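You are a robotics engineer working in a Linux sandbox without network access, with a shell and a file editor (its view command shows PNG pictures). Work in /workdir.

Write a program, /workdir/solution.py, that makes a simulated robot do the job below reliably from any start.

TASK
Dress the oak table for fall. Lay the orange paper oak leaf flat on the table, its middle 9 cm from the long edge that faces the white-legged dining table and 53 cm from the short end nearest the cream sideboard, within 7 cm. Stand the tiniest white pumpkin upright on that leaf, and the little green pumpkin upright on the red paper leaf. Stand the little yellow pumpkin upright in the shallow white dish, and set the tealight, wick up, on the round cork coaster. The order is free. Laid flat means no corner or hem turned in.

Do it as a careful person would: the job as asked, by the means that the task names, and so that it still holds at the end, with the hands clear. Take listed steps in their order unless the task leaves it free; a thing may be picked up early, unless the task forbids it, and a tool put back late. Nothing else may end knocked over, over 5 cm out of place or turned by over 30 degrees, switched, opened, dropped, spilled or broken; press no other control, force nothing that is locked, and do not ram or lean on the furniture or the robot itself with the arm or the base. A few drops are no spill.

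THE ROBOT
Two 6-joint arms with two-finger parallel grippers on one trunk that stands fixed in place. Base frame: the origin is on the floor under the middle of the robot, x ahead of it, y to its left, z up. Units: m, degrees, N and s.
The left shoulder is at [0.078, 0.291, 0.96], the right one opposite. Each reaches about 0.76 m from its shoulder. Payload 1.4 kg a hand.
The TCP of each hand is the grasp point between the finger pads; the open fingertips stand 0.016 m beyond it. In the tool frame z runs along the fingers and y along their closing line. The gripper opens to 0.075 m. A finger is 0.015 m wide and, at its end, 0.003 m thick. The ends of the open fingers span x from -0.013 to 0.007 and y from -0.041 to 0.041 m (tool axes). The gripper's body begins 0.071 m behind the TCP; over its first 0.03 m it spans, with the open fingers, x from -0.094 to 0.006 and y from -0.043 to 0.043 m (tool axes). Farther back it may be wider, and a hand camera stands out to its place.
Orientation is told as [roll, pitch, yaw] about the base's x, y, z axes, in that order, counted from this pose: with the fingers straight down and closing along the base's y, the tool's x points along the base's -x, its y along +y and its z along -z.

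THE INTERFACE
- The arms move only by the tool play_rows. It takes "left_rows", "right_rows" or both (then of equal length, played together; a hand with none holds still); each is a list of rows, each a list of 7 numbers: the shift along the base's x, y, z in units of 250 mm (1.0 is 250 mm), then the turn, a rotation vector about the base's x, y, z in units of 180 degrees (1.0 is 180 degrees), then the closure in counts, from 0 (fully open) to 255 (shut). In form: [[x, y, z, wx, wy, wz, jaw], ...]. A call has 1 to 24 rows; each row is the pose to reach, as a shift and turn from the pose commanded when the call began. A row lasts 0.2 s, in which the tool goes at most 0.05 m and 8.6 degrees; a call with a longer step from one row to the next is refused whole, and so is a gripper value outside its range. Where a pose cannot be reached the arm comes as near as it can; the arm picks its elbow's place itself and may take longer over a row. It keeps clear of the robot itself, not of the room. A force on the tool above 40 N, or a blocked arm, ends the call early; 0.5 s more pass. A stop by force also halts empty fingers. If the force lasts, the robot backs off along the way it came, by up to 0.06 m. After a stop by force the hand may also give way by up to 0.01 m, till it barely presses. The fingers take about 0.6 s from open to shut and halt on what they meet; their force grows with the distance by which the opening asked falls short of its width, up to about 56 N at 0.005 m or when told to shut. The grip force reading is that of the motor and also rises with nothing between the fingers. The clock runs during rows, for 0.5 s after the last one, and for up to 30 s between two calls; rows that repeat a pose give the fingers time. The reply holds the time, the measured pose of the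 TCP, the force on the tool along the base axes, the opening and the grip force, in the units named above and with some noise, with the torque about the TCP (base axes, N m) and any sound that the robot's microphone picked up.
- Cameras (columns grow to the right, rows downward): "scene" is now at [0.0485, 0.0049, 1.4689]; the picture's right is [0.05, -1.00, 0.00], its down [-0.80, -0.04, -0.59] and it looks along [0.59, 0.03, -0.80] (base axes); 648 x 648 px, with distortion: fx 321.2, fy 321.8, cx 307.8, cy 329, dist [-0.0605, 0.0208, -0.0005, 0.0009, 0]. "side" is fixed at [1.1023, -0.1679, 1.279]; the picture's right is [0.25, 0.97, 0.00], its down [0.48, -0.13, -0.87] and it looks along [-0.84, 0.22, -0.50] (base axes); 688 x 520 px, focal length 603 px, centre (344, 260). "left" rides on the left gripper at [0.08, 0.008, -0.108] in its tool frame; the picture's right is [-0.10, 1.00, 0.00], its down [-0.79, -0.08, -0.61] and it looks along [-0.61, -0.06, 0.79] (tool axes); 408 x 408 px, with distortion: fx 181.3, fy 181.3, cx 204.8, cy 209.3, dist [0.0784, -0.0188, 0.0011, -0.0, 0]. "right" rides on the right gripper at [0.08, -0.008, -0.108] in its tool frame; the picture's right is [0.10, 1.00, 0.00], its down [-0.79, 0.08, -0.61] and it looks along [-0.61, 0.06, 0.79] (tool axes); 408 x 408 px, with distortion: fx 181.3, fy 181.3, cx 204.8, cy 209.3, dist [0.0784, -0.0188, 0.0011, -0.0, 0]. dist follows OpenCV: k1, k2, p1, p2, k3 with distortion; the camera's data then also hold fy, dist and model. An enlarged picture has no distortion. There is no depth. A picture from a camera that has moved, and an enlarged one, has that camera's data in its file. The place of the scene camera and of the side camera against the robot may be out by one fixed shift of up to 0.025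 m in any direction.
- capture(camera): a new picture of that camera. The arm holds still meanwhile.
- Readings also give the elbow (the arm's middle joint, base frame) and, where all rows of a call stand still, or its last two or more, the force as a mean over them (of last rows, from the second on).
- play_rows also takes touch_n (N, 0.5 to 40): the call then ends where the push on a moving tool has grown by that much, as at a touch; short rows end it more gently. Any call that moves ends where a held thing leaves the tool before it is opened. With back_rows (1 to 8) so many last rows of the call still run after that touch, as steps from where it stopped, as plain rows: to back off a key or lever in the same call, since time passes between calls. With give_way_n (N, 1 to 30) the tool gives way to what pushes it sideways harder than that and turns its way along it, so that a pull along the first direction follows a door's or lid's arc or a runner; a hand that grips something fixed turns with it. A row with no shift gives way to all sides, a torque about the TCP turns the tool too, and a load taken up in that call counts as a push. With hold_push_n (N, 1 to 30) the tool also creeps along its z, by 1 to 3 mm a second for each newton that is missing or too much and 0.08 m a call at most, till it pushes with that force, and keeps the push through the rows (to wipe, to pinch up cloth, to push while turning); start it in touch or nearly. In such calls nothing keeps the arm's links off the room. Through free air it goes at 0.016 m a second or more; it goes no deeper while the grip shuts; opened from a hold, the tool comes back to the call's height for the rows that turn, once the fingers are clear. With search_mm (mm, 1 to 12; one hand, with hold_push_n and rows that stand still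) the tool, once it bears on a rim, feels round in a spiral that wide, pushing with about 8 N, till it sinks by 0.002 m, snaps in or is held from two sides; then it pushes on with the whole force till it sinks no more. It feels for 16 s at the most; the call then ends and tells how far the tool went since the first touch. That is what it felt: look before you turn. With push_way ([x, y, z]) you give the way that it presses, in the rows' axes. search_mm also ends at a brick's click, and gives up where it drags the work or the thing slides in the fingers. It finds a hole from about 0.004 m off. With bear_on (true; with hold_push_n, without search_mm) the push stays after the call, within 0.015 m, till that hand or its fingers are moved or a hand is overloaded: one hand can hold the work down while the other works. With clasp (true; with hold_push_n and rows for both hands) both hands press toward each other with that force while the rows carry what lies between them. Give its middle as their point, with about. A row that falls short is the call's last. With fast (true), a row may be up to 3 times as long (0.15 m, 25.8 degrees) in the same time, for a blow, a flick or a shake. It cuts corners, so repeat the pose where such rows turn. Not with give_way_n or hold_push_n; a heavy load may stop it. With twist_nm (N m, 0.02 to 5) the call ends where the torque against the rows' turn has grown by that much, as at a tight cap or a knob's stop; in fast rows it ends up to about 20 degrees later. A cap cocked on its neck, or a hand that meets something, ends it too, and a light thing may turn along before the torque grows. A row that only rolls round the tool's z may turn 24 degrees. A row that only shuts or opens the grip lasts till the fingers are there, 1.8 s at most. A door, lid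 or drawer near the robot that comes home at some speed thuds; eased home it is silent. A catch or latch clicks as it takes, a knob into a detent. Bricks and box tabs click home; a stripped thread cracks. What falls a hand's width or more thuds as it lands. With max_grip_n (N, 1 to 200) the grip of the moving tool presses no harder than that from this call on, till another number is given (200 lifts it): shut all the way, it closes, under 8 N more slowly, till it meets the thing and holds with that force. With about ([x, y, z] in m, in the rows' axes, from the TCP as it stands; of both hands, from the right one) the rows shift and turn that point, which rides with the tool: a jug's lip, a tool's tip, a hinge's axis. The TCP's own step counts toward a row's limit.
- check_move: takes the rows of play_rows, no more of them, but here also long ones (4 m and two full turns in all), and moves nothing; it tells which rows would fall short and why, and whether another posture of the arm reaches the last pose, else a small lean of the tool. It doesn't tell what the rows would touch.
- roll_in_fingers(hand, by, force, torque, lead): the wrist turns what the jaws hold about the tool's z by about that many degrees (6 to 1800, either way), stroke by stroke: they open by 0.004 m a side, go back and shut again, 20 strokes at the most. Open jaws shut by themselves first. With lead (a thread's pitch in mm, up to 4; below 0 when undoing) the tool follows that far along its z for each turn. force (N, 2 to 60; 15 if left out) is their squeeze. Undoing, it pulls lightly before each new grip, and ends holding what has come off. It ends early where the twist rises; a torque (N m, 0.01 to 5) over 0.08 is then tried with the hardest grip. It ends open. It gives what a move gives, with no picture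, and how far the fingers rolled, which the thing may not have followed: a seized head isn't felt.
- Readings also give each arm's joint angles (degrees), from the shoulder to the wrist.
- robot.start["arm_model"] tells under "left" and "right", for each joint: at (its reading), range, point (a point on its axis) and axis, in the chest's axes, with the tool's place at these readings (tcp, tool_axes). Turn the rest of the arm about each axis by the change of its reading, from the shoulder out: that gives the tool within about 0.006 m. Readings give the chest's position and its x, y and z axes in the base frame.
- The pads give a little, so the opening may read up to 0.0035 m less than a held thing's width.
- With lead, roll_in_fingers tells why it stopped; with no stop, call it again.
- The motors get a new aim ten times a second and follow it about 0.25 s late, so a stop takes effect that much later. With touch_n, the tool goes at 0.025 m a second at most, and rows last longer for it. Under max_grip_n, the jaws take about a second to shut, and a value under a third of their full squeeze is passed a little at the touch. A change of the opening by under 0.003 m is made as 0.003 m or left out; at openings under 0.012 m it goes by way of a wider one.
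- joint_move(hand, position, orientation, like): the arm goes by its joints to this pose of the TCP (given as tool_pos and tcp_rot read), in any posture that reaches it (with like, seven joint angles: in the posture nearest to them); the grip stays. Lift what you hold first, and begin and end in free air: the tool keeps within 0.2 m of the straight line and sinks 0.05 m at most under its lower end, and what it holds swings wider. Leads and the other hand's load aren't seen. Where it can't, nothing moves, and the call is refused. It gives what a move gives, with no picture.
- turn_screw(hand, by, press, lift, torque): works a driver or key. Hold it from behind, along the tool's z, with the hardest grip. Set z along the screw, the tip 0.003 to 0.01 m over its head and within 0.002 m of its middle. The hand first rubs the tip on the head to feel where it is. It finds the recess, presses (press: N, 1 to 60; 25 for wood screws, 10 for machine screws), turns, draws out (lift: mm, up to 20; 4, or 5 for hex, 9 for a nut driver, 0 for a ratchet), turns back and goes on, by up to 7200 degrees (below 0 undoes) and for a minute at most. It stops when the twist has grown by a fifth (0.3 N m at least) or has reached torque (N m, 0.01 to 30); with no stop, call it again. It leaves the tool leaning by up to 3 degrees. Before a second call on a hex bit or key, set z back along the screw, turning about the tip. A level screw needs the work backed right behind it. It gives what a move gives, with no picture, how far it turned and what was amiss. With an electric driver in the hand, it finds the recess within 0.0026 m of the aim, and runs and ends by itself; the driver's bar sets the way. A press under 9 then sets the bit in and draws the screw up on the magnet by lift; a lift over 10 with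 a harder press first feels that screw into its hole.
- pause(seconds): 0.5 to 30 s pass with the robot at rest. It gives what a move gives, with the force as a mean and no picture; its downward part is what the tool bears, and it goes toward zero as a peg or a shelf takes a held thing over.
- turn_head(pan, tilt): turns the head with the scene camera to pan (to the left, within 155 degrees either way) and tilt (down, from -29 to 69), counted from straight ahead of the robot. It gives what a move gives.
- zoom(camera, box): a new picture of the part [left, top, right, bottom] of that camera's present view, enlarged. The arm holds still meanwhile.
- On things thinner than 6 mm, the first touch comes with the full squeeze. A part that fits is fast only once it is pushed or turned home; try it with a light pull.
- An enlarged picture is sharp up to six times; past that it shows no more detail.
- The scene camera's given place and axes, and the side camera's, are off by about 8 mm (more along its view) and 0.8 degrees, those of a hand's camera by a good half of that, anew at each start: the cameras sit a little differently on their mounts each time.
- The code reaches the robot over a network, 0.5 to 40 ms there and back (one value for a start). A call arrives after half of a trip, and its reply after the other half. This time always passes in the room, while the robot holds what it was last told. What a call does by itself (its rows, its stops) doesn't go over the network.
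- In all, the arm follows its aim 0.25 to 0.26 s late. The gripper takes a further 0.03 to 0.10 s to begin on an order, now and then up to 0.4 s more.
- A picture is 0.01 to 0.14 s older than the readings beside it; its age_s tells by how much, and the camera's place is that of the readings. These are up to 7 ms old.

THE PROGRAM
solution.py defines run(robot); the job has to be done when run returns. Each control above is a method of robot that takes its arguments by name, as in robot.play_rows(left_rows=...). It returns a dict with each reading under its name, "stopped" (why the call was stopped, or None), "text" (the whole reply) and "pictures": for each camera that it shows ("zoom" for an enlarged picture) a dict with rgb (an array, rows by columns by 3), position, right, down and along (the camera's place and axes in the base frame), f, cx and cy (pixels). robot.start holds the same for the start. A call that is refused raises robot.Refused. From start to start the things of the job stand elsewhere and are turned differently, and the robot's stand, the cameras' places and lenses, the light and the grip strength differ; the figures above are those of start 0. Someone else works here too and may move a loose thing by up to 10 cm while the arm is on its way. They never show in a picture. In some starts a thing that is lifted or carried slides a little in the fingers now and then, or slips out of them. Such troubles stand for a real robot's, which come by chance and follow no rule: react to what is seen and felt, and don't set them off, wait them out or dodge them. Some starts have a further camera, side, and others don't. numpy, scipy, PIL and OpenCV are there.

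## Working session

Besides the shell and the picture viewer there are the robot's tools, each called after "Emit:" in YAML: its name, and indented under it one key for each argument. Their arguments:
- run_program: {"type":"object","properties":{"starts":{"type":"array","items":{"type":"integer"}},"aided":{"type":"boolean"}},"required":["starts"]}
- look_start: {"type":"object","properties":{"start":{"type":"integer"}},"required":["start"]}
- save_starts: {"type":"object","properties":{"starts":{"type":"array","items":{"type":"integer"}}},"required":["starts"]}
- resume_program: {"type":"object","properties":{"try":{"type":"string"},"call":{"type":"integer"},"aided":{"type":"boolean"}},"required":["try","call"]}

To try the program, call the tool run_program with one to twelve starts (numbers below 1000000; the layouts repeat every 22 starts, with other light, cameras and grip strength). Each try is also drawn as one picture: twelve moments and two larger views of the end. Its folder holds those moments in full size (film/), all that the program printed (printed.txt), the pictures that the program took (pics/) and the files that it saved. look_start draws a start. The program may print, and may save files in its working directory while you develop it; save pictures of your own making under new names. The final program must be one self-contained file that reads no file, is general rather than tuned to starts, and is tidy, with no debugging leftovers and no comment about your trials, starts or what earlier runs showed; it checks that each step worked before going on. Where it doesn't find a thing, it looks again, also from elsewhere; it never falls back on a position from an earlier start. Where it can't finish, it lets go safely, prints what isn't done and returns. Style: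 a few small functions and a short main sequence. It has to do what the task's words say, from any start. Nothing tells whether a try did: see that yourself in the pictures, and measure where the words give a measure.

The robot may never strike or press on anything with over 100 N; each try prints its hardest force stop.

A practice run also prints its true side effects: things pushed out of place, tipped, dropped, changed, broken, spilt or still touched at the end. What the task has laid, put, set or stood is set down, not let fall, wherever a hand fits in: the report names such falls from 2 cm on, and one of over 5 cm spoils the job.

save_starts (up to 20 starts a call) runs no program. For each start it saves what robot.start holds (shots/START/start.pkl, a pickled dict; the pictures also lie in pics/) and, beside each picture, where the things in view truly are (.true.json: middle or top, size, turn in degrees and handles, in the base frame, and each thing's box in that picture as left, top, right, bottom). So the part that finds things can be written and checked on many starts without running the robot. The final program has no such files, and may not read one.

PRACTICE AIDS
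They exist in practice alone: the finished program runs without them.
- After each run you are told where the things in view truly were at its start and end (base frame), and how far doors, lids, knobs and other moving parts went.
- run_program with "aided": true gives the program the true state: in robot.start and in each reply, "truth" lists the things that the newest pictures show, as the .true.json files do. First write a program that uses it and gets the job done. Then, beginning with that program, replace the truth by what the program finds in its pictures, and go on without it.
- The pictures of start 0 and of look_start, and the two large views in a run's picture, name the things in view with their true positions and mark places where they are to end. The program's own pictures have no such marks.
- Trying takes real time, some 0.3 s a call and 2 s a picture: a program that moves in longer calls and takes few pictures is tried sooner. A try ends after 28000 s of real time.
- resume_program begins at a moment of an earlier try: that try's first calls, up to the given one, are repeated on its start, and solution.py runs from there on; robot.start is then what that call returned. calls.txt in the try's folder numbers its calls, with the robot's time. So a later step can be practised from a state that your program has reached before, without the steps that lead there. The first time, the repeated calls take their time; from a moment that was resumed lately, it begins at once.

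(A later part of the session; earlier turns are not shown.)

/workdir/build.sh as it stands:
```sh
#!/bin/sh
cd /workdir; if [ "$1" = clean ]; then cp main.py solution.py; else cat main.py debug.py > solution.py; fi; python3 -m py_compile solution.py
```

```bash
cd /workdir; ./build.sh clean; md5sum main.py solution.py old10.py; wc -l main.py; sed -n 1,330p main.py
```

```text
048bb4fc397387d58b786afcb1ba9de2  main.py
048bb4fc397387d58b786afcb1ba9de2  solution.py
048bb4fc397387d58b786afcb1ba9de2  old10.py
1195 main.py
"""Dresses the oak table for fall.

The head camera surveys the table, the next job within reach is planned round the other things,
and a hand camera guides the last centimetres. The next survey shows whether the job has held;
if it has not, it is planned anew. Lengths are in metres, angles in degrees.
"""
from collections import Counter, namedtuple
from itertools import product

import cv2
import numpy as np
from numpy.linalg import norm
from scipy import ndimage
from scipy.optimize import least_squares
from scipy.spatial import cKDTree
from scipy.spatial.transform import Rotation

# ------------------------------------------------------------------ the job

TABLE = 0.78
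LEAF_FROM_EDGE, LEAF_FROM_END = 0.09, 0.53
TIPPED = 25
UP = np.array([0.0, 0.0, 1.0])

# A thing's outline is a spheroid (radius, half its depth) whose middle is `level` over its foot.
Kind = namedtuple('Kind', 'colour radius depth level height')
KINDS = {
    'yellow pumpkin': Kind('yellow', 0.0335, 0.0275, 0.027, 0.062),
    'green pumpkin': Kind('green', 0.0325, 0.028, 0.026, 0.066),
    'white pumpkin': Kind('white', 0.027, 0.023, 0.021, 0.052),
    'tealight': Kind('white', 0.0193, 0.001, 0.017, 0.017),
    'dish': Kind('white', 0.0745, 0.002, 0.019, 0.020),
    'coaster': Kind('cork', 0.05, 0.003, 0.004, 0.006),
    'oak leaf': Kind('orange', 0.065, 0, 0, 0),
    'red leaf': Kind('red', 0.065, 0, 0, 0),
}
PUMPKINS = ('white pumpkin', 'green pumpkin', 'yellow pumpkin')
SOLIDS = ('tealight', *PUMPKINS)

# Where a thing belongs, how high that seat is, how far off its middle the thing may be aimed
# and within what distance it counts as in place. Far jobs come first, while the way is free.
Job = namedtuple('Job', 'base seat slack within')
JOBS = {
    'tealight': Job('coaster', 0.006, 0.028, 0.034),
    'green pumpkin': Job('red leaf', 0.0, 0.021, 0.030),
    'oak leaf': Job('leaf spot', 0.0, 0.036, 0.045),
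    'white pumpkin': Job('oak leaf', 0.0, 0.021, 0.030),
    'yellow pumpkin': Job('dish', 0.006, 0.007, 0.025),
}


class Trouble(Exception):
    """A step has not gone as planned."""


def flat(vector):
    return vector * (1 - UP)


def unit(vector):
    return vector / np.maximum(norm(vector, axis=-1, keepdims=True), 1e-9)


def angle_of(cosine):
    return np.degrees(np.arccos(np.clip(cosine, -1, 1)))


def heading(vector):
    return np.degrees(np.arctan2(vector[..., 1], vector[..., 0]))


# ------------------------------------------------------------------ the arms
# Joints from the arm's root on: azimuth, shoulder, elbow, wrist pitch, wrist sway, roll.

ROOTS = {'left': np.array([0.06, 0.3, 0.96]), 'right': np.array([0.06, -0.3, 0.96])}
OFFSET, UPPER_ARM, FOREARM, WRIST_LINK, STRAIGHT = 0.02, 0.264, 0.2522, 0.074, 13.76
SPAN = 0.513
WRIST = np.array([-0.044, 0, -0.1663])
FINGERS_DOWN = np.diag([-1.0, 1.0, -1.0])
JOINT_LOW = np.array([-140, -84, 0, -84, -84, -114])
JOINT_HIGH = np.array([140, 114, 135, 84, 84, 114])
FOLDED = np.array([0.0, -10, 95, 70, 0, 0])
OPEN, GRIP_FORCE = 0.075, 10
FRICTION = np.array([0.2, 0.7, 0.45, 0.42, 0.25, 0.25])


def turn(axis, degrees):
    cos, sin = np.cos(np.radians(degrees)), np.sin(np.radians(degrees))
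    matrix, i, j = np.zeros(np.shape(cos) + (3, 3)), (axis + 1) % 3, (axis + 2) % 3
    matrix[..., axis, axis], matrix[..., i, i], matrix[..., j, j] = 1, cos, cos
    matrix[..., j, i], matrix[..., i, j] = sin, -sin
    return matrix


def attitude(yaw, tilt, roll=0.0):
    """Tool axes with the fingers tilted from straight down toward the heading `yaw`."""
    return turn(2, yaw) @ turn(1, -tilt) @ FINGERS_DOWN @ turn(2, roll)


def joints_for(root, tcp, axes):
    """The joints that come nearest to a pose, and by how much the arm could stretch further."""
    wrist = tcp + axes @ WRIST - root
    azimuth = heading(wrist)
    local = turn(2, -azimuth) @ axes
    pitch = np.arctan2(-local[..., 2, 2], local[..., 0, 2])
    out = norm(wrist[..., :2], axis=-1) - OFFSET - WRIST_LINK * np.cos(pitch)
    up = wrist[..., 2] + WRIST_LINK * np.sin(pitch)
    span = np.clip(np.hypot(out, up), 0.1, SPAN)
    bend = np.arccos((span ** 2 - UPPER_ARM ** 2 - FOREARM ** 2) / (2 * UPPER_ARM * FOREARM))
    shoulder = np.arctan2(out, up) - np.arcsin(FOREARM * np.sin(bend) / span)
    elbow = bend + np.radians(STRAIGHT)
    rest = [shoulder, elbow, pitch + np.pi / 2 - shoulder - elbow,
            np.arcsin(np.clip(local[..., 1, 2], -1, 1)),
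            np.arctan2(local[..., 1, 0], local[..., 1, 1])]
    return np.stack([azimuth, *np.degrees(rest)], -1), SPAN - np.hypot(out, up)


def links(root, joints):
    """The places of the elbow, the pitch joint and the wrist."""
    azimuth, shoulder, elbow, pitch = np.moveaxis(joints, -1, 0)[:4]
    plane = turn(2, azimuth)
    places = [root + OFFSET * plane[..., 0]]
    for length, lean in ((UPPER_ARM, shoulder), (FOREARM, shoulder + elbow - STRAIGHT),
                         (WRIST_LINK, shoulder + elbow + pitch)):
        places.append(places[-1] + length * (plane @ turn(1, lean))[..., 2])
    return places[1:]


def pose_of(root, joints):
    axes = (turn(2, joints[..., 0]) @ turn(1, joints[..., 1:4].sum(-1) - 90)
            @ turn(2, joints[..., 4]) @ turn(1, 90) @ turn(2, joints[..., 5]))
    return links(root, joints)[-1] - axes @ WRIST, axes


def within_reach(root, pose):
    return pose_of(root, joints_for(root, *pose)[0])


def swing_from(start, end):
    """The rotation vectors that take tool axes into other ones."""
    return Rotation.from_matrix(end @ np.swapaxes(start, -1, -2)).as_rotvec()


def between(start, end, count=12):
    """Poses along the straight way from one pose to another."""
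    share = np.linspace(0, 1, count)[:, None]
    return (start[0] + share * (end[0] - start[0]),
            Rotation.from_rotvec(share * swing_from(start[1], end[1])).as_matrix() @ start[1])


def rows_needed(start, end, stride, degrees):
    return np.maximum(norm(end[0] - start[0], axis=-1) / stride,
                      np.degrees(norm(swing_from(start[1], end[1]), axis=-1)) / degrees)


class Arm:
    """One arm. Its aim leads each joint by that joint's friction, which it learns as it moves.

    Its readings are shifted so that its camera sees things where the head camera does.
    """

    def __init__(self, robot, side):
        self.robot, self.side, self.reply = robot, side, robot.start
        self.shift, self.mount, self.sighted = np.zeros(3), np.zeros(3), {}
        self.aim, self.wanted = self.pose(), self.joints()
        self.opening, self.friction = OPEN, FRICTION.copy()

    @property
    def root(self):
        return ROOTS[self.side] + self.shift

    def pose(self):
        angles = self.reply[self.side + '_tcp_rot']
        axes = Rotation.from_euler('xyz', angles, degrees=True).as_matrix() @ FINGERS_DOWN
        return self.reply[self.side + '_tool_pos'] + self.shift, axes

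    def correct(self, gap):
        self.shift, self.aim = self.shift - gap, (self.aim[0] - gap, self.aim[1])

    def agree_with(self, places):
        """Takes it for its own error if the head has found a thing near where the hand last saw it."""
        for name in set(self.sighted) & set(places):
            if norm(flat(gap := self.sighted[name] - places[name])) < 0.075:
                self.correct(gap)
        self.sighted = {}

    def joints(self):
        return joints_for(self.root, *self.pose())[0]

    def width(self):
        return self.reply[self.side + '_width']

    def play(self, postures, **options):
        """Commands joint postures row by row, with rows put in where a step would be too long."""
        aims = [self.aim]
        for pose in zip(*pose_of(self.root, postures)):
            count = 2 + int(rows_needed(aims[-1], pose, 0.048, 8.3))
            aims += [*zip(*between(aims[-1], pose, count))][1:]
        jaw = round(255 * (1 - self.opening / OPEN))
        for first in range(1, len(aims), 24):
            batch = aims[first:first + 24]
            options[self.side + '_rows'] = [
                np.r_[(tcp - self.aim[0]) / 0.25, swing_from(self.aim[1], axes) / np.pi].tolist() + [jaw]
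                for tcp, axes in batch]
            self.reply, self.aim = self.robot.play_rows(**options), batch[-1]
            if self.reply['stopped']:
                self.aim, self.wanted = self.pose(), self.joints()
                raise Trouble(f'the {self.side} arm {self.reply["stopped"]}')

    def follow(self, waypoints, stride=0.03, free=True):
        """Goes through joint postures, by at most `stride` a row; not `free` means near a touch.

        The straighter the elbow, the slower it goes: there a quick hand strays from its readings.
        """
        corners = [self.joints() if free else self.wanted, *waypoints]
        corners = np.clip(corners, JOINT_LOW - 3, JOINT_HIGH + 3)
        fine = np.concatenate([np.linspace(a, b, 10) for a, b in zip(corners, corners[1:])])
        rows = rows_needed(pose_of(self.root, fine[:-1]), pose_of(self.root, fine[1:]), stride, 5)
        rows = np.r_[0, np.maximum(rows, abs(np.diff(420 / (fine[:, 2] - STRAIGHT)))).cumsum()]
        marks = np.linspace(0, rows[-1], int(rows[-1]) + 2)
        path = np.transpose([np.interp(marks, rows, joint) for joint in fine.T])
        ways = np.clip(np.diff(path, axis=0) / 0.06, -1, 1)
        self.wanted = path[-1]
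        self.play(path[1:] + self.friction * ways)
        if free:
            if norm(self.pose()[0] - pose_of(self.root, self.wanted)[0]) > 0.025:
                raise Trouble(f'the {self.side} arm has fallen short')
            short = np.clip(self.wanted - self.joints(), -0.5, 0.5) * np.trunc(ways[-1])
            self.friction = np.clip(self.friction + 0.3 * short, FRICTION / 2, 1.6 * FRICTION)

    def line(self, *poses, stride=0.03, free=True):
        start = self.pose() if free else pose_of(self.root, self.wanted)
        legs = [joints_for(self.root, *between(a, b))[0][1:] for a, b in zip((start, *poses), poses)]
        self.follow(np.concatenate(legs), stride, free)

    def feel_down(self, depth, step=0.003):
        """Sinks in small steps until the hand is held up; says whether it was."""
        tcp, axes = pose_of(self.root, self.wanted)
        lags = [self.pose()[0][2] - tcp[2]]
        for sunk in np.arange(step, depth + step, step):
            self.line((tcp - sunk * UP, axes), free=False)
            lags.append(self.pose()[0][2] - (tcp[2] - sunk))
            if len(lags) > 2 and lags[-1] - lags[-3] > 1.4 * step and lags[-1] > step:
                return True
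        return False

    def set_fingers(self, opening):
        """Eases the aim to where the arm is, then moves the fingers."""
        self.wanted = self.joints()
        self.play(self.wanted[None])
        self.opening = opening
        self.play(self.wanted[None], max_grip_n=GRIP_FORCE)

    def holds(self):
        return self.opening == 0 and self.width() > 0.02 and self.reply[self.side + '_grip_force'] > 2

    def unfold(self, tcp, axes):
        """Swings round folded, then comes down on a pose from above."""
        above = joints_for(self.root, tcp + 0.05 * UP, axes)[0]
        self.follow([np.r_[above[0], FOLDED[1:]], above, joints_for(self.root, tcp, axes)[0]])

    def park(self, aside=125):
        """Lets go, setting down what it still holds; rises, folds and swings out of the head's view."""
        if self.holds():
            self.feel_down(0.15)
        if self.opening == 0:
            self.set_fingers(OPEN)
        tcp, axes = self.pose()
        high = flat(tcp) + max(TABLE + 0.17, tcp[2]) * UP
        rise = joints_for(self.root, *between((tcp, axes), (high, axes)))[0]
        aside *= np.sign(ROOTS[self.side][1])
        self.follow([*rise, np.r_[rise[-1, 0], FOLDED[1:]], np.r_[aside, FOLDED[1:]]])
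        self.restate_aim()

    def restate_aim(self):
        """Commands the aim outright, so that the robot surely counts the next rows from it."""
        self.aim = pose_of(self.root, self.wanted)
        angles = Rotation.from_matrix(self.aim[1] @ FINGERS_DOWN).as_euler('xyz', degrees=True)
        self.reply = self.robot.joint_move(hand=self.side, position=(self.aim[0] - self.shift).tolist(),
                                           orientation=angles.tolist())

    def picture(self, box=(0, 0, 408, 408)):
        return zoom(self.robot, self.side, box)

    def check_camera(self):
        """Parks in stages, and measures how the camera sits on its mount by what stays dark."""
        pictures = []
        for aside in (75, 100, 125):
            self.park(aside)
            pictures.append(self.picture((104, 150, 304, 350)))
        grey = np.max([picture['rgb'].mean(2) for picture in pictures], 0)
        self.mount = mount_error(Camera(pictures[-1]), grey, *self.pose(), self.width())

    def look(self, box=(0, 0, 408, 408)):
        tcp, axes = self.pose()
        return View(self.picture(box), self.shift + axes @ self.mount, tcp)

    def close_up(self, place, half=72):
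        whole = Camera(self.picture(), self.shift)
        pixel = np.clip(206 + (whole.project(place) - whole.centre) * 181 / whole.focal, half, 408 - half)
        return self.look([*(pixel - half), *(pixel + half)])


# ------------------------------------------------------------------ seeing
# Colours are log(R/G), log(G/B) and log brightness, less those of the table's wood.
# Each has a rule for its pixels, its typical hue and how far a patch may be from that.

COLOURS = {
    'white': (lambda a, b, v: (a + 0.6 * b < -0.075) & (b < 0.04) & (a > -0.3) & (v > -0.6),
              (-0.14, -0.115), 0.125),
    'green': (lambda a, b, v: (a - 0.5 * b < -0.13) & (b > 0.05) & (v > -1.3), (-0.18, 0.23), 0.12),
    'yellow': (lambda a, b, v: (b > 0.25) & (a < 0.12 + 0.15 * b) & (a > -0.05), (0.09, 0.72), 0.22),
    'cork': (lambda a, b, v: (b + 0.5 * a > 0.16) & (a > -0.02) & (a < 0.28) & (v > -0.8),
             (0.08, 0.28), 0.08),
    'orange': (lambda a, b, v: (a + 0.5 * b > 0.18) & (a < 0.34) & (v > -0.6), (0.2, 0.29), 0.1),
    'red': (lambda a, b, v: (a > 0.3) & (v > -0.8), (0.54, 0.18), 0.18),
}
Sighting = namedtuple('Sighting', 'quality place')


def by_quality(sightings):
    return sorted(sightings, key=lambda sighting: -sighting.quality)


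def disc(size):
    return cv2.getStructuringElement(cv2.MORPH_ELLIPSE, (size, size))


def pieces(mask):
    opened = cv2.morphologyEx(mask, cv2.MORPH_OPEN, disc(3))
```

```bash
cd /workdir; sed -n 330,760p main.py
```

```text
    opened = cv2.morphologyEx(mask, cv2.MORPH_OPEN, disc(3))
    count, labels, stats, _ = cv2.connectedComponentsWithStats(opened)
    return [labels == i for i in range(1, count) if stats[i, cv2.CC_STAT_AREA] > 25]


def local_mean(image, mask):
    weight = np.float32(mask)[..., None]
    return cv2.blur(image * weight, (15, 15)) / (cv2.blur(weight, (15, 15))[..., None] + 1e-6)


def outline_of(mask):
    contours = cv2.findContours(mask.astype(np.uint8), cv2.RETR_EXTERNAL, cv2.CHAIN_APPROX_NONE)[0]
    return max(contours, key=len)[:, 0]


def zoom(robot, camera, box):
    return robot.zoom(camera=camera, box=[float(side) for side in box])['pictures']['zoom']


class Camera:
    """The geometry of an undistorted picture whose stated place is out by `shift`."""

    def __init__(self, picture, shift=0):
        self.eye = np.array(picture['position']) + shift
        self.axes = np.array([picture['right'], picture['down'], picture['along']])
        self.focal, self.centre = picture['f'], np.array([picture['cx'], picture['cy']])

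    def rays(self, pixels):
        slopes = (pixels - self.centre) / self.focal
        return unit(np.concatenate([slopes, np.ones_like(slopes[..., :1])], -1) @ self.axes)

    def on_plane(self, pixels, height=TABLE):
        rays = self.rays(pixels)
        return self.eye + rays * (height - self.eye[2]) / np.minimum(rays[..., 2:], -1e-3)

    def project(self, points):
        local = (points - self.eye) @ self.axes.T
        return self.centre + self.focal * local[..., :2] / np.maximum(local[..., 2:], 1e-3)

    def sample(self, image, points, outside):
        pixels = self.project(points).astype(np.float32)
        return cv2.remap(image, pixels, None, cv2.INTER_LINEAR, borderValue=(outside,) * 3)


class View(Camera):
    """A picture with its colours set against the wood that shows round a given point."""

    def __init__(self, picture, shift, around):
        super().__init__(picture, shift)
        log = np.log(cv2.GaussianBlur(picture['rgb'].astype(np.float32), (0, 0), 0.8) + 4)
        a, b, v = log[..., 0] - log[..., 1], log[..., 1] - log[..., 2], log.mean(2)
        overexposed = log[..., 0] > np.log(254)
        a = np.where(overexposed, np.maximum(a, np.minimum(b, 0.19)), a)
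        ground = self.on_plane(np.dstack(np.indices(a.shape)[::-1]))
        wood = ((norm(flat(ground - around), axis=2) < 0.3) & (v > 4.1)
                & (a > 0.08) & (a < 0.3) & (b > 0.06) & (b < 0.35))
        self.tone = np.dstack([a, b, v])
        self.tone -= np.median(self.tone[wood], 0) if wood.any() else np.float32([0.19, 0.19, 5])
        robot = (self.tone[..., 2] < -0.9) & (self.tone[..., 1] < 0)
        self.blind = np.pad(cv2.dilate(robot.astype(np.uint8), disc(7))[2:-2, 2:-2], 2,
                            constant_values=1)

    def patches(self, colour):
        """Masks of a colour, each reaching to where the hue is halfway to that of its surroundings."""
        rule, typical, tolerance = COLOURS[colour]
        hue, mask = self.tone[..., :2], rule(*self.tone.transpose(2, 0, 1)).astype(np.uint8)
        mask = sum((patch for patch in pieces(mask) if norm(np.median(hue[patch], 0) - typical) < tolerance),
                   np.zeros_like(mask))
        wide = cv2.dilate(mask, disc(7))
        own, other = (norm(hue - local_mean(hue, part), axis=2) for part in (mask, 1 - wide))
        return pieces(mask | wide & (own < other))

    def find(self, name, expected=None, height_doubt=0.001):
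        """All that looks like the thing, the best first."""
        kind, patches = KINDS[name], self.patches(KINDS[name].colour)
        if not kind.height:
            return by_quality(self.fit_leaves(patches, kind))
        return by_quality(sighting for patch in patches
                          for sighting in self.fit_round(patch, kind, expected, height_doubt))

    def open_edge(self, patch):
        """A patch's outline, but for where the robot or the picture's border cuts it."""
        edge = outline_of(patch)
        return edge[self.blind[edge[:, 1], edge[:, 0]] == 0]

    def fit_leaves(self, patches, kind):
        """A leaf is the hull of a large patch and the small ones near it, since it may be covered."""
        edges = [self.on_plane(outline_of(patch))[:, :2].astype(np.float32) for patch in patches]
        for edge in (edge for edge in edges if 0.0015 < cv2.contourArea(edge) < 0.016):
            near = [other for other in edges if norm(other - edge.mean(0), axis=1).max() < 0.13]
            hull = cv2.moments(cv2.convexHull(np.concatenate([edge, *near])))
            middle = np.array([hull['m10'] / hull['m00'], hull['m01'] / hull['m00'], TABLE])
            yield Sighting(1 - 2 * abs(np.sqrt(hull['m00'] / np.pi) / kind.radius - 1), middle)

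    def fit_round(self, patch, kind, expected, height_doubt):
        """Fits the kind's outline to a patch; the quality is the share of it that is seen."""
        patch = ndimage.binary_fill_holes(cv2.morphologyEx(patch.astype(np.uint8), cv2.MORPH_CLOSE, disc(5)))
        edge = self.open_edge(patch)
        inside = cv2.distanceTransform(np.pad(patch, 1).astype(np.uint8), cv2.DIST_L2, 5)[1:-1, 1:-1].copy()
        height = TABLE + kind.level if expected is None else expected[2]
        stretch = np.array([1, 1, kind.radius / kind.depth])
        rays, tolerance = unit(self.rays(edge) * stretch), 0.06 * kind.radius

        def misses(place, rays):
            return (norm(np.cross((place - self.eye) * stretch, rays), axis=1) - kind.radius) / tolerance

        for _ in range(3):
            _, thickness, _, pixel = cv2.minMaxLoc(inside)
            cv2.circle(inside, pixel, int(thickness * 1.3), 0, -1)
            place = self.on_plane(np.array(pixel), height)
            if expected is not None and unit(self.eye - expected)[2] < 0.45:
                place = self.eye + unit(place - self.eye) * norm(expected - self.eye)
            if not max(3.5, 0.2 * self.focal * kind.radius / norm(place - self.eye)) < thickness:
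                continue
            for gate in (8, 3.3):
                near = rays[abs(misses(place, rays)) < gate]
                if len(near) >= 15:
                    place = least_squares(
                        lambda p: np.r_[misses(p, near), np.full(10, 0.3 * (p[2] - height) / height_doubt)],
                        place, loss='soft_l1', x_scale=0.01).x
            spokes = edge[abs(misses(place, rays)) < 1.6] - self.project(place)
            on_table = abs(place[2] - height) < 0.012 + 2 * height_doubt
            yield Sighting(on_table * len(set(heading(spokes) // 15)) / 24, place)

    def fit_disc(self, edge, kind):
        """Fits an ellipse to a small level disc; its long axis gives the range at any slant."""
        rays = self.rays(edge)
        sight = unit(rays.mean(0))
        across = unit(np.cross(sight, UP))
        axes = np.array([across, np.cross(across, sight)])
        points = rays @ axes.T / (rays @ sight)[:, None]
        size = np.ptp(points[:, 0]) / 2

        def spokes(ellipse):
            return (points / size - ellipse[:2]) @ turn(2, ellipse[4])[:2, :2] / ellipse[2:4]

        def misses(ellipse):
            out = norm(spokes(ellipse), axis=1)
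            beyond = (out - 1) * out / norm(spokes(ellipse) / ellipse[2:4], axis=1)
            return (beyond + 0.5 / self.focal / size) / 0.03

        def strain(ellipse):
            return np.repeat([(ellipse[3] / ellipse[2] + sight[2]) / 0.15, ellipse[4] / 15], 10)

        ellipse = np.array([0, 0, 1, np.ptp(points[:, 1]) / 2 / size, 0])
        for loss in ('soft_l1', 'cauchy'):
            ellipse = least_squares(lambda each: np.r_[misses(each), strain(each)], ellipse,
                                    loss=loss, x_scale=[1, 1, 1, 1, 60]).x
        shown = len(set(heading(spokes(ellipse)[abs(misses(ellipse)) < 1.6]) // 15)) / 24
        toward = unit(sight + size * ellipse[:2] @ axes)
        return Sighting(shown - 0.2 * abs(strain(ellipse)).max(),
                        self.eye + toward * kind.radius / (size * ellipse[2]))

    def fit_rim(self, kind, place, stem=UP):
        """Moves a pumpkin's outline to where the tone steps most, which holds in shadow too."""
        squash = np.eye(3) - (1 - kind.depth / kind.radius) * np.outer(stem, stem)
        across = unit(np.cross(place - self.eye, UP))
        ways = [across, unit(np.cross(across, place - self.eye)), 15 * (place - self.eye)]
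        for size in (0.002, 0.0007):
            sight = np.linalg.solve(squash, place - self.eye)
            turns = Rotation.from_rotvec(np.radians(np.c_[0:360:10]) * unit(sight))
            circle = turns.apply(unit(np.cross(sight, UP)))
            rim = circle @ squash / np.sqrt(kind.radius ** -2 - norm(sight) ** -2)
            places = place + size * np.mgrid[-7:8, -7:8, -7:8].reshape(3, -1).T @ ways
            outer, inner = (self.sample(self.tone, places[:, None] + part * rim, 0) for part in (1.06, 0.94))
            scores = np.tanh(norm((outer - inner) * [13, 7, 3], axis=2)).mean(1)
            place = places[scores.argmax()]
        return Sighting(scores.max() - 0.1, place)

    def spot(self, name, expected, within, stem=UP):
        """The thing's place as a hand sees it, if that is near where it is expected; else None."""
        kind, found = KINDS[name], self.find(name, expected, height_doubt=0.011)
        if name == 'tealight':
            edges = map(self.open_edge, self.patches(kind.colour))
            found = [self.fit_disc(edge, kind) for edge in edges if len(edge) > 40]
        elif name in PUMPKINS:
            guesses = [self.eye + unit(place - self.eye) * norm(expected - self.eye) for _, place in found]
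            found = [self.fit_rim(kind, guess, stem) for guess in (expected, *guesses)
                     if norm(guess - expected) < 0.12]
        found = by_quality(Sighting(quality - 2 * norm(place - expected), place) for quality, place in found
                           if quality > 0.45 and abs(place[2] - expected[2]) < 0.04)
        return found[0].place if found and norm(flat(found[0].place - expected)) < within else None

    def rib_axis(self, kind, place):
        """The axis of a pumpkin: the one whose meridians follow the ribs best."""
        frames = turn(2, 137.5 * np.arange(1500)) @ turn(1, angle_of(np.linspace(1, 0, 1500)))
        polar, around = np.meshgrid(np.arange(15, 170, 10), np.arange(0, 360, 5))
        normals = (turn(2, around) @ turn(1, polar))[..., 2].reshape(-1, 3)
        skin = 0.95 * normals * [kind.radius, kind.radius, kind.depth] * (1 - 0.3 * UP * normals ** 8)
        size = self.focal * kind.radius / norm(self.eye - place)
        fine, coarse = (cv2.GaussianBlur(self.tone[..., 2], (0, 0), size / part) for part in (30, 10))
        ribs = self.sample(np.clip(fine - coarse, -0.08, 0.08), place + skin @ frames.transpose(0, 2, 1), 0)
        shown = (unit(self.eye - place) @ frames @ normals.T > 0.4).reshape(-1, *polar.shape)
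        meridians = (ribs.reshape(shown.shape) * shown).sum(2) ** 2 / (shown.sum(2) + 1)
        return frames[np.argmax(meridians.sum(1) / shown.sum((1, 2))), :, 2]

    def stem_of(self, kind, place):
        """The way that a pumpkin's stem points: to the end where a stalk stands out from its flanks."""
        place = self.fit_rim(kind, place).place
        axis, toward_eye = self.rib_axis(kind, place), unit(self.eye - place)
        across = np.linspace(-0.015, 0.015, 31)[:, None] * unit(np.cross(axis, toward_eye))
        stalk = np.linspace(0.85 * kind.depth, kind.height - kind.level - 0.003, 8)[:, None, None]

        def contrast(end):
            strip = cv2.blur(self.sample(self.tone, place + stalk * end + across, 0), (4, 1))
            flanks = norm(strip[:, 10:-10] - [strip[:, :-20], strip[:, 20:]], axis=3)
            return flanks.min(0).mean(0).max() - 0.05 * end @ toward_eye

        return axis if angle_of(axis[2]) < TIPPED else max(axis, -axis, key=contrast)


def mount_error(camera, grey, tcp, axes, width):
    """The camera's shift, in tool axes, that puts the fingertips where they show; none if in doubt."""
    tips = tcp + np.array([[0.004, side * (width / 2 + 0.0035), 0.016] for side in (-1, 1)]) @ axes.T
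    grey = cv2.GaussianBlur(grey, (0, 0), 0.8)
    expected, seen, half = camera.project(tips), [], int(0.1 * camera.focal)
    for corner in np.maximum(expected.astype(int) - half, 0):
        crop = grey[corner[1]:corner[1] + 3 * half, corner[0]:corner[0] + 2 * half]
        dark, light = np.percentile(crop, 3), np.median(crop[:half // 2])
        mask = cv2.morphologyEx((crop < (dark + light) / 2).astype(np.uint8), cv2.MORPH_OPEN, disc(3))
        if light < 2 * dark or not mask.any():
            return np.zeros(3)
        edge = outline_of(mask)
        seen.append(corner + edge[edge[:, 1] <= edge[:, 1].min() + 1].mean(0))
    toward_tips, ray = tips.mean(0) - camera.eye, camera.rays(np.mean(seen, 0))
    scale = norm(expected[1] - expected[0]) / norm(seen[1] - seen[0])
    error = (toward_tips - ray * scale * (toward_tips @ camera.axes[2]) / (ray @ camera.axes[2])) @ axes
    return error * (norm(error) < 0.015)


def table_frame(view, places):
    """The table's near left corner and its axes: inward and to the right along the long edge."""
    middle = np.r_[places.mean(0)[:2], TABLE]
    tone = view.tone * np.float32([3, 3, 1])
    no_wood = (view.tone[..., 2] < -0.9) | (norm(view.tone[..., :2], axis=2) > 0.15)
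    tone[cv2.dilate(no_wood.astype(np.uint8), disc(7)) > 0] = np.nan

    def steps(outward, along, stretch):
        """Changes of tone across lines that lie ever further out, beyond all the things."""
        distances = ((places - middle) @ outward).max() + np.arange(0.015, 0.3, 0.002)
        lines = middle + distances[:, None, None] * outward + stretch[:, None] * along
        tones = view.sample(tone, lines, np.nan)
        return distances[2:-2], np.clip(np.nan_to_num(tones[:-4] - tones[4:]), -0.09, 0.09).mean(1)

    edges = []
    for yaw in heading(middle) + np.arange(-70, 70):
        inward, right = (turn(2, yaw) * [1, -1, 1]).T[:2]
        distances, change = steps(-inward, right, np.arange(-0.3, 0.7, 0.01))
        edges.append((change[:, 2].max(), distances[change[:, 2].argmax()], inward, right))
    _, to_edge, inward, right = max(edges, key=lambda edge: edge[0])
    distances, change = steps(-right, inward, np.arange(0.02, 0.74, 0.005) - to_edge)
    strength = norm(change, axis=1)
    first = np.argmax(strength > 0.5 * strength.max())
    to_end = distances[first + strength[first:first + 6].argmax()]
    return middle - to_edge * inward - to_end * right, np.array([inward, right])


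def from_edge(places, corner, axes):
    return ((places - corner) @ axes.T).min(-1)


def clutter_in(view, corner, axes, places):
    """Points that may be filled by things outside the job: all space that shows no bare wood.

    The carved bookend and the lid slope up from their left ends, which bounds the height there.
    """
    a, b, v = view.tone.transpose(2, 0, 1)
    mask = ((np.hypot(a, b) > 0.17) | (v < -0.75)).astype(np.uint8)
    for name, place in places.items():
        ring = 1.06 * KINDS[name].radius * turn(2, np.arange(0, 360, 10))[..., 0]
        pixels = view.project(place + 1.25 * (shape_of(name) if name in SOLIDS else ring))
        cv2.fillConvexPoly(mask, cv2.convexHull(pixels.astype(np.int32)), 0)
    mask = cv2.morphologyEx(cv2.morphologyEx(mask, cv2.MORPH_OPEN, disc(3)), cv2.MORPH_CLOSE, disc(9))
    cells = corner + np.dstack(np.mgrid[0.01:0.6:0.006, 0.02:1.1:0.006]) @ axes
    filled = view.sample(mask, cells, 0) > 0
    columns = np.arange(filled.shape[1])
    run = 0.006 * (columns - np.maximum.accumulate(np.where(filled, 0, columns), axis=1))
    points = []
    for height in np.arange(0.005, 0.21, 0.01):
        filled &= (view.sample(mask, cells + height * UP, 0) > 0) & (height < 0.04 + 0.7 * run)
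        points.append(cells[filled] + height * UP)
    return np.concatenate(points)


def shape_of(name):
    """Points that fill a thing, from its middle; of the dish only the rim."""
    kind = KINDS[name]
    points = np.mgrid[-0.076:0.077:0.004, -0.076:0.077:0.004, 0:0.07:0.004].reshape(3, -1).T
    points[:, 2] = kind.height - kind.level - points[:, 2]
    out, up = norm(points[:, :2], axis=1), points[:, 2]
    if 'pumpkin' in name:
        inside = (np.hypot(out / kind.radius, up / kind.depth) < 1.04) | (out < 0.007)
    else:
        inside = (out < kind.radius) & (out > kind.radius - 0.016)
    return points[inside & (up > -kind.level)]


class Scene(namedtuple('Scene', 'places tipped corner axes clutter arms')):
    """The things of the job and how they lean, the table, what else is on it, and the arms."""

    def place(self, name):
        if name == 'leaf spot':
            return self.corner + [LEAF_FROM_EDGE, LEAF_FROM_END] @ self.axes
        return self.places[name]

    def stem(self, name):
        return self.tipped.get(name, UP)

    def changed(self, name, place):
        return self._replace(places={**self.places, name: place})

    def obstacles(self, but=None):
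        things = [place + shape_of(name) for name, place in self.places.items()
                  if name != but and name in (*SOLIDS, 'dish')]
        return cKDTree(np.concatenate([self.clutter, PLATFORM, *things]), balanced_tree=False)

    def off_base(self, name):
        """How far a thing is from where it belongs; infinite if either is not seen."""
        base = JOBS[name].base
        if name not in self.places or base not in (*self.places, 'leaf spot'):
            return np.inf
        return norm(flat(self.place(name) - self.place(base)))

    def seat(self, name):
        return flat(self.place(JOBS[name].base)) + (TABLE + JOBS[name].seat) * UP

    def open_jobs(self):
        return [name for name, job in JOBS.items() if self.off_base(name) > job.within or name in self.tipped]

    def with_others_done(self, but):
        scene = self
        for name in self.open_jobs():
            if but not in (name, JOBS[name].base) and np.isfinite(self.off_base(name)):
                scene = scene.changed(name, scene.seat(name) + KINDS[name].level * UP)
        return scene


def best_of(sightings, frame):
    """One place on the table for each thing; a patch goes to the kind that it fits best."""
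    best, stacked = {}, [{name, job.base} for name, job in JOBS.items()]
    for (quality, place), name in sorted(sightings, key=lambda each: -each[0].quality):
        taken = any(norm(flat(place - other)) < 0.03 and {name, rival} not in stacked
                    for rival, (_, other) in best.items())
        on_table = norm(flat(place)) < 0.95 and (frame is None or from_edge(place, *frame) > 0)
        if quality > 0.55 and on_table and not taken:
            best.setdefault(name, Sighting(quality, place))
    return best


class Head:
    """The head camera, by whose measures all is planned."""

    def __init__(self, robot):
        self.robot, self.pan = robot, robot.start['head pan, tilt'][0]
        self.shift, self.frame = np.zeros(3), None

    def view(self, box=(0, 0, 648, 648), aside=0):
        self.robot.turn_head(pan=self.pan + aside, tilt=54)
        return self.zoom(box)

    def zoom(self, box):
        return View(zoom(self.robot, 'scene', box), self.shift, turn(2, self.pan) @ [0.55, 0, TABLE])

    def close_up(self, whole, place, half=54):
        pixel = np.clip(whole.project(place), half, 648 - half)
        return self.zoom([*(pixel - half), *(pixel + half)])

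    def find_things(self):
        """Looks ahead, then closer and to both sides, until all things are clearly seen."""
        sightings, wide, left, right = [], (110, 110, 538, 538), (90, 180, 370, 460), (280, 180, 560, 460)
        for box, aside in ((wide, 0), (left, 0), (right, 0), (wide, 25), (wide, -25)):
            view = self.view(box, aside)
            sightings += [(Sighting(quality - abs(aside) / 250, place), name)
                          for name in KINDS for quality, place in view.find(name)]
            best = best_of(sightings, self.frame)
            if len(best) == len(KINDS) and min(quality for quality, _ in best.values()) > 0.7:
                break
        if not best:
            raise Trouble('nothing of the job is to be seen')
        places = {name: place for name, (_, place) in best.items()}
        for name, job in JOBS.items():
            if {name, job.base} <= set(places) and norm(flat(places[name] - places[job.base])) < 0.05:
                toward_eye = view.eye - places[name]
                places[name] = places[name] + toward_eye * job.seat / toward_eye[2]
        return places

    def face_work(self):
        """Turns to the things, and measures its height over them by the size of the dish."""
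        places = self.find_things()
        self.pan = float(heading(np.mean([*places.values()], 0)))
        if 'dish' in places:
            close = self.close_up(self.view(), places['dish'], 75)
            for quality, dish in close.find('dish', height_doubt=1.0)[:1]:
                if quality > 0.7:
                    self.shift[2] = np.clip(TABLE + KINDS['dish'].level - dish[2], -0.035, 0.035)

    def survey(self, arms):
        places, whole = self.find_things(), self.view()
        self.frame = self.frame or table_frame(whole, np.array([*places.values()]))
        stems = {name: self.close_up(whole, places[name]).stem_of(KINDS[name], places[name])
                 for name in PUMPKINS if name in places}
        tipped = {name: stem for name, stem in stems.items() if angle_of(stem[2]) > TIPPED}
        for arm in arms:
            arm.agree_with(places)
        return Scene(places, tipped, *self.frame, clutter_in(whole, *self.frame, places), arms)


# ------------------------------------------------------------------ planning

# The robot's own platform as points, and the gaps that count as roomy and as just enough.
PLATFORM = np.mgrid[0.035:0.156:0.01, -0.405:0.406:0.01, 0.793:0.894:0.02].reshape(3, -1).T
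ROOMY, TIGHT = 0.012, 0.002
HOVER, MOST_TRIES = 0.09, 10
CHANCE = np.random.default_rng(0)

# How a hand works on a thing: the point of the tool that meets it, that point's height over the
# thing's foot, the fingers' opening and the tilts, rolls and swings of the hand that are of use.
Hold = namedtuple('Hold', 'point height opening tilts rolls swings', defaults=([0], np.r_[-110:111:10]))
Stances = namedtuple('Stances', 'tcp axes room merit')
# A planned step; `start` and `end` are poses of the tool, `goal` is where the thing's foot ends.
Step = namedtuple('Step', 'merit room action arm name hold start end goal')

PRESS = Hold(np.array([-0.003, 0, 0.016]), 0, 0, np.r_[5:40:5, 40:74:2])
# The end of a finger's straight edge, and how far from the arm's root it gets past a tealight's middle.
EDGE, PUSH_REACH = np.array([0.007, 0, 0.016]), 0.752


def grasp_of(name, distance):
    """A far pumpkin is taken higher up and nearer the fingertips, which lets the hand lie flatter."""
    if name == 'tealight':
        return Hold(np.array([-0.002, 0, 0.010]), 0.010, 0.06, np.r_[0:40:5, 40:58:2])
```

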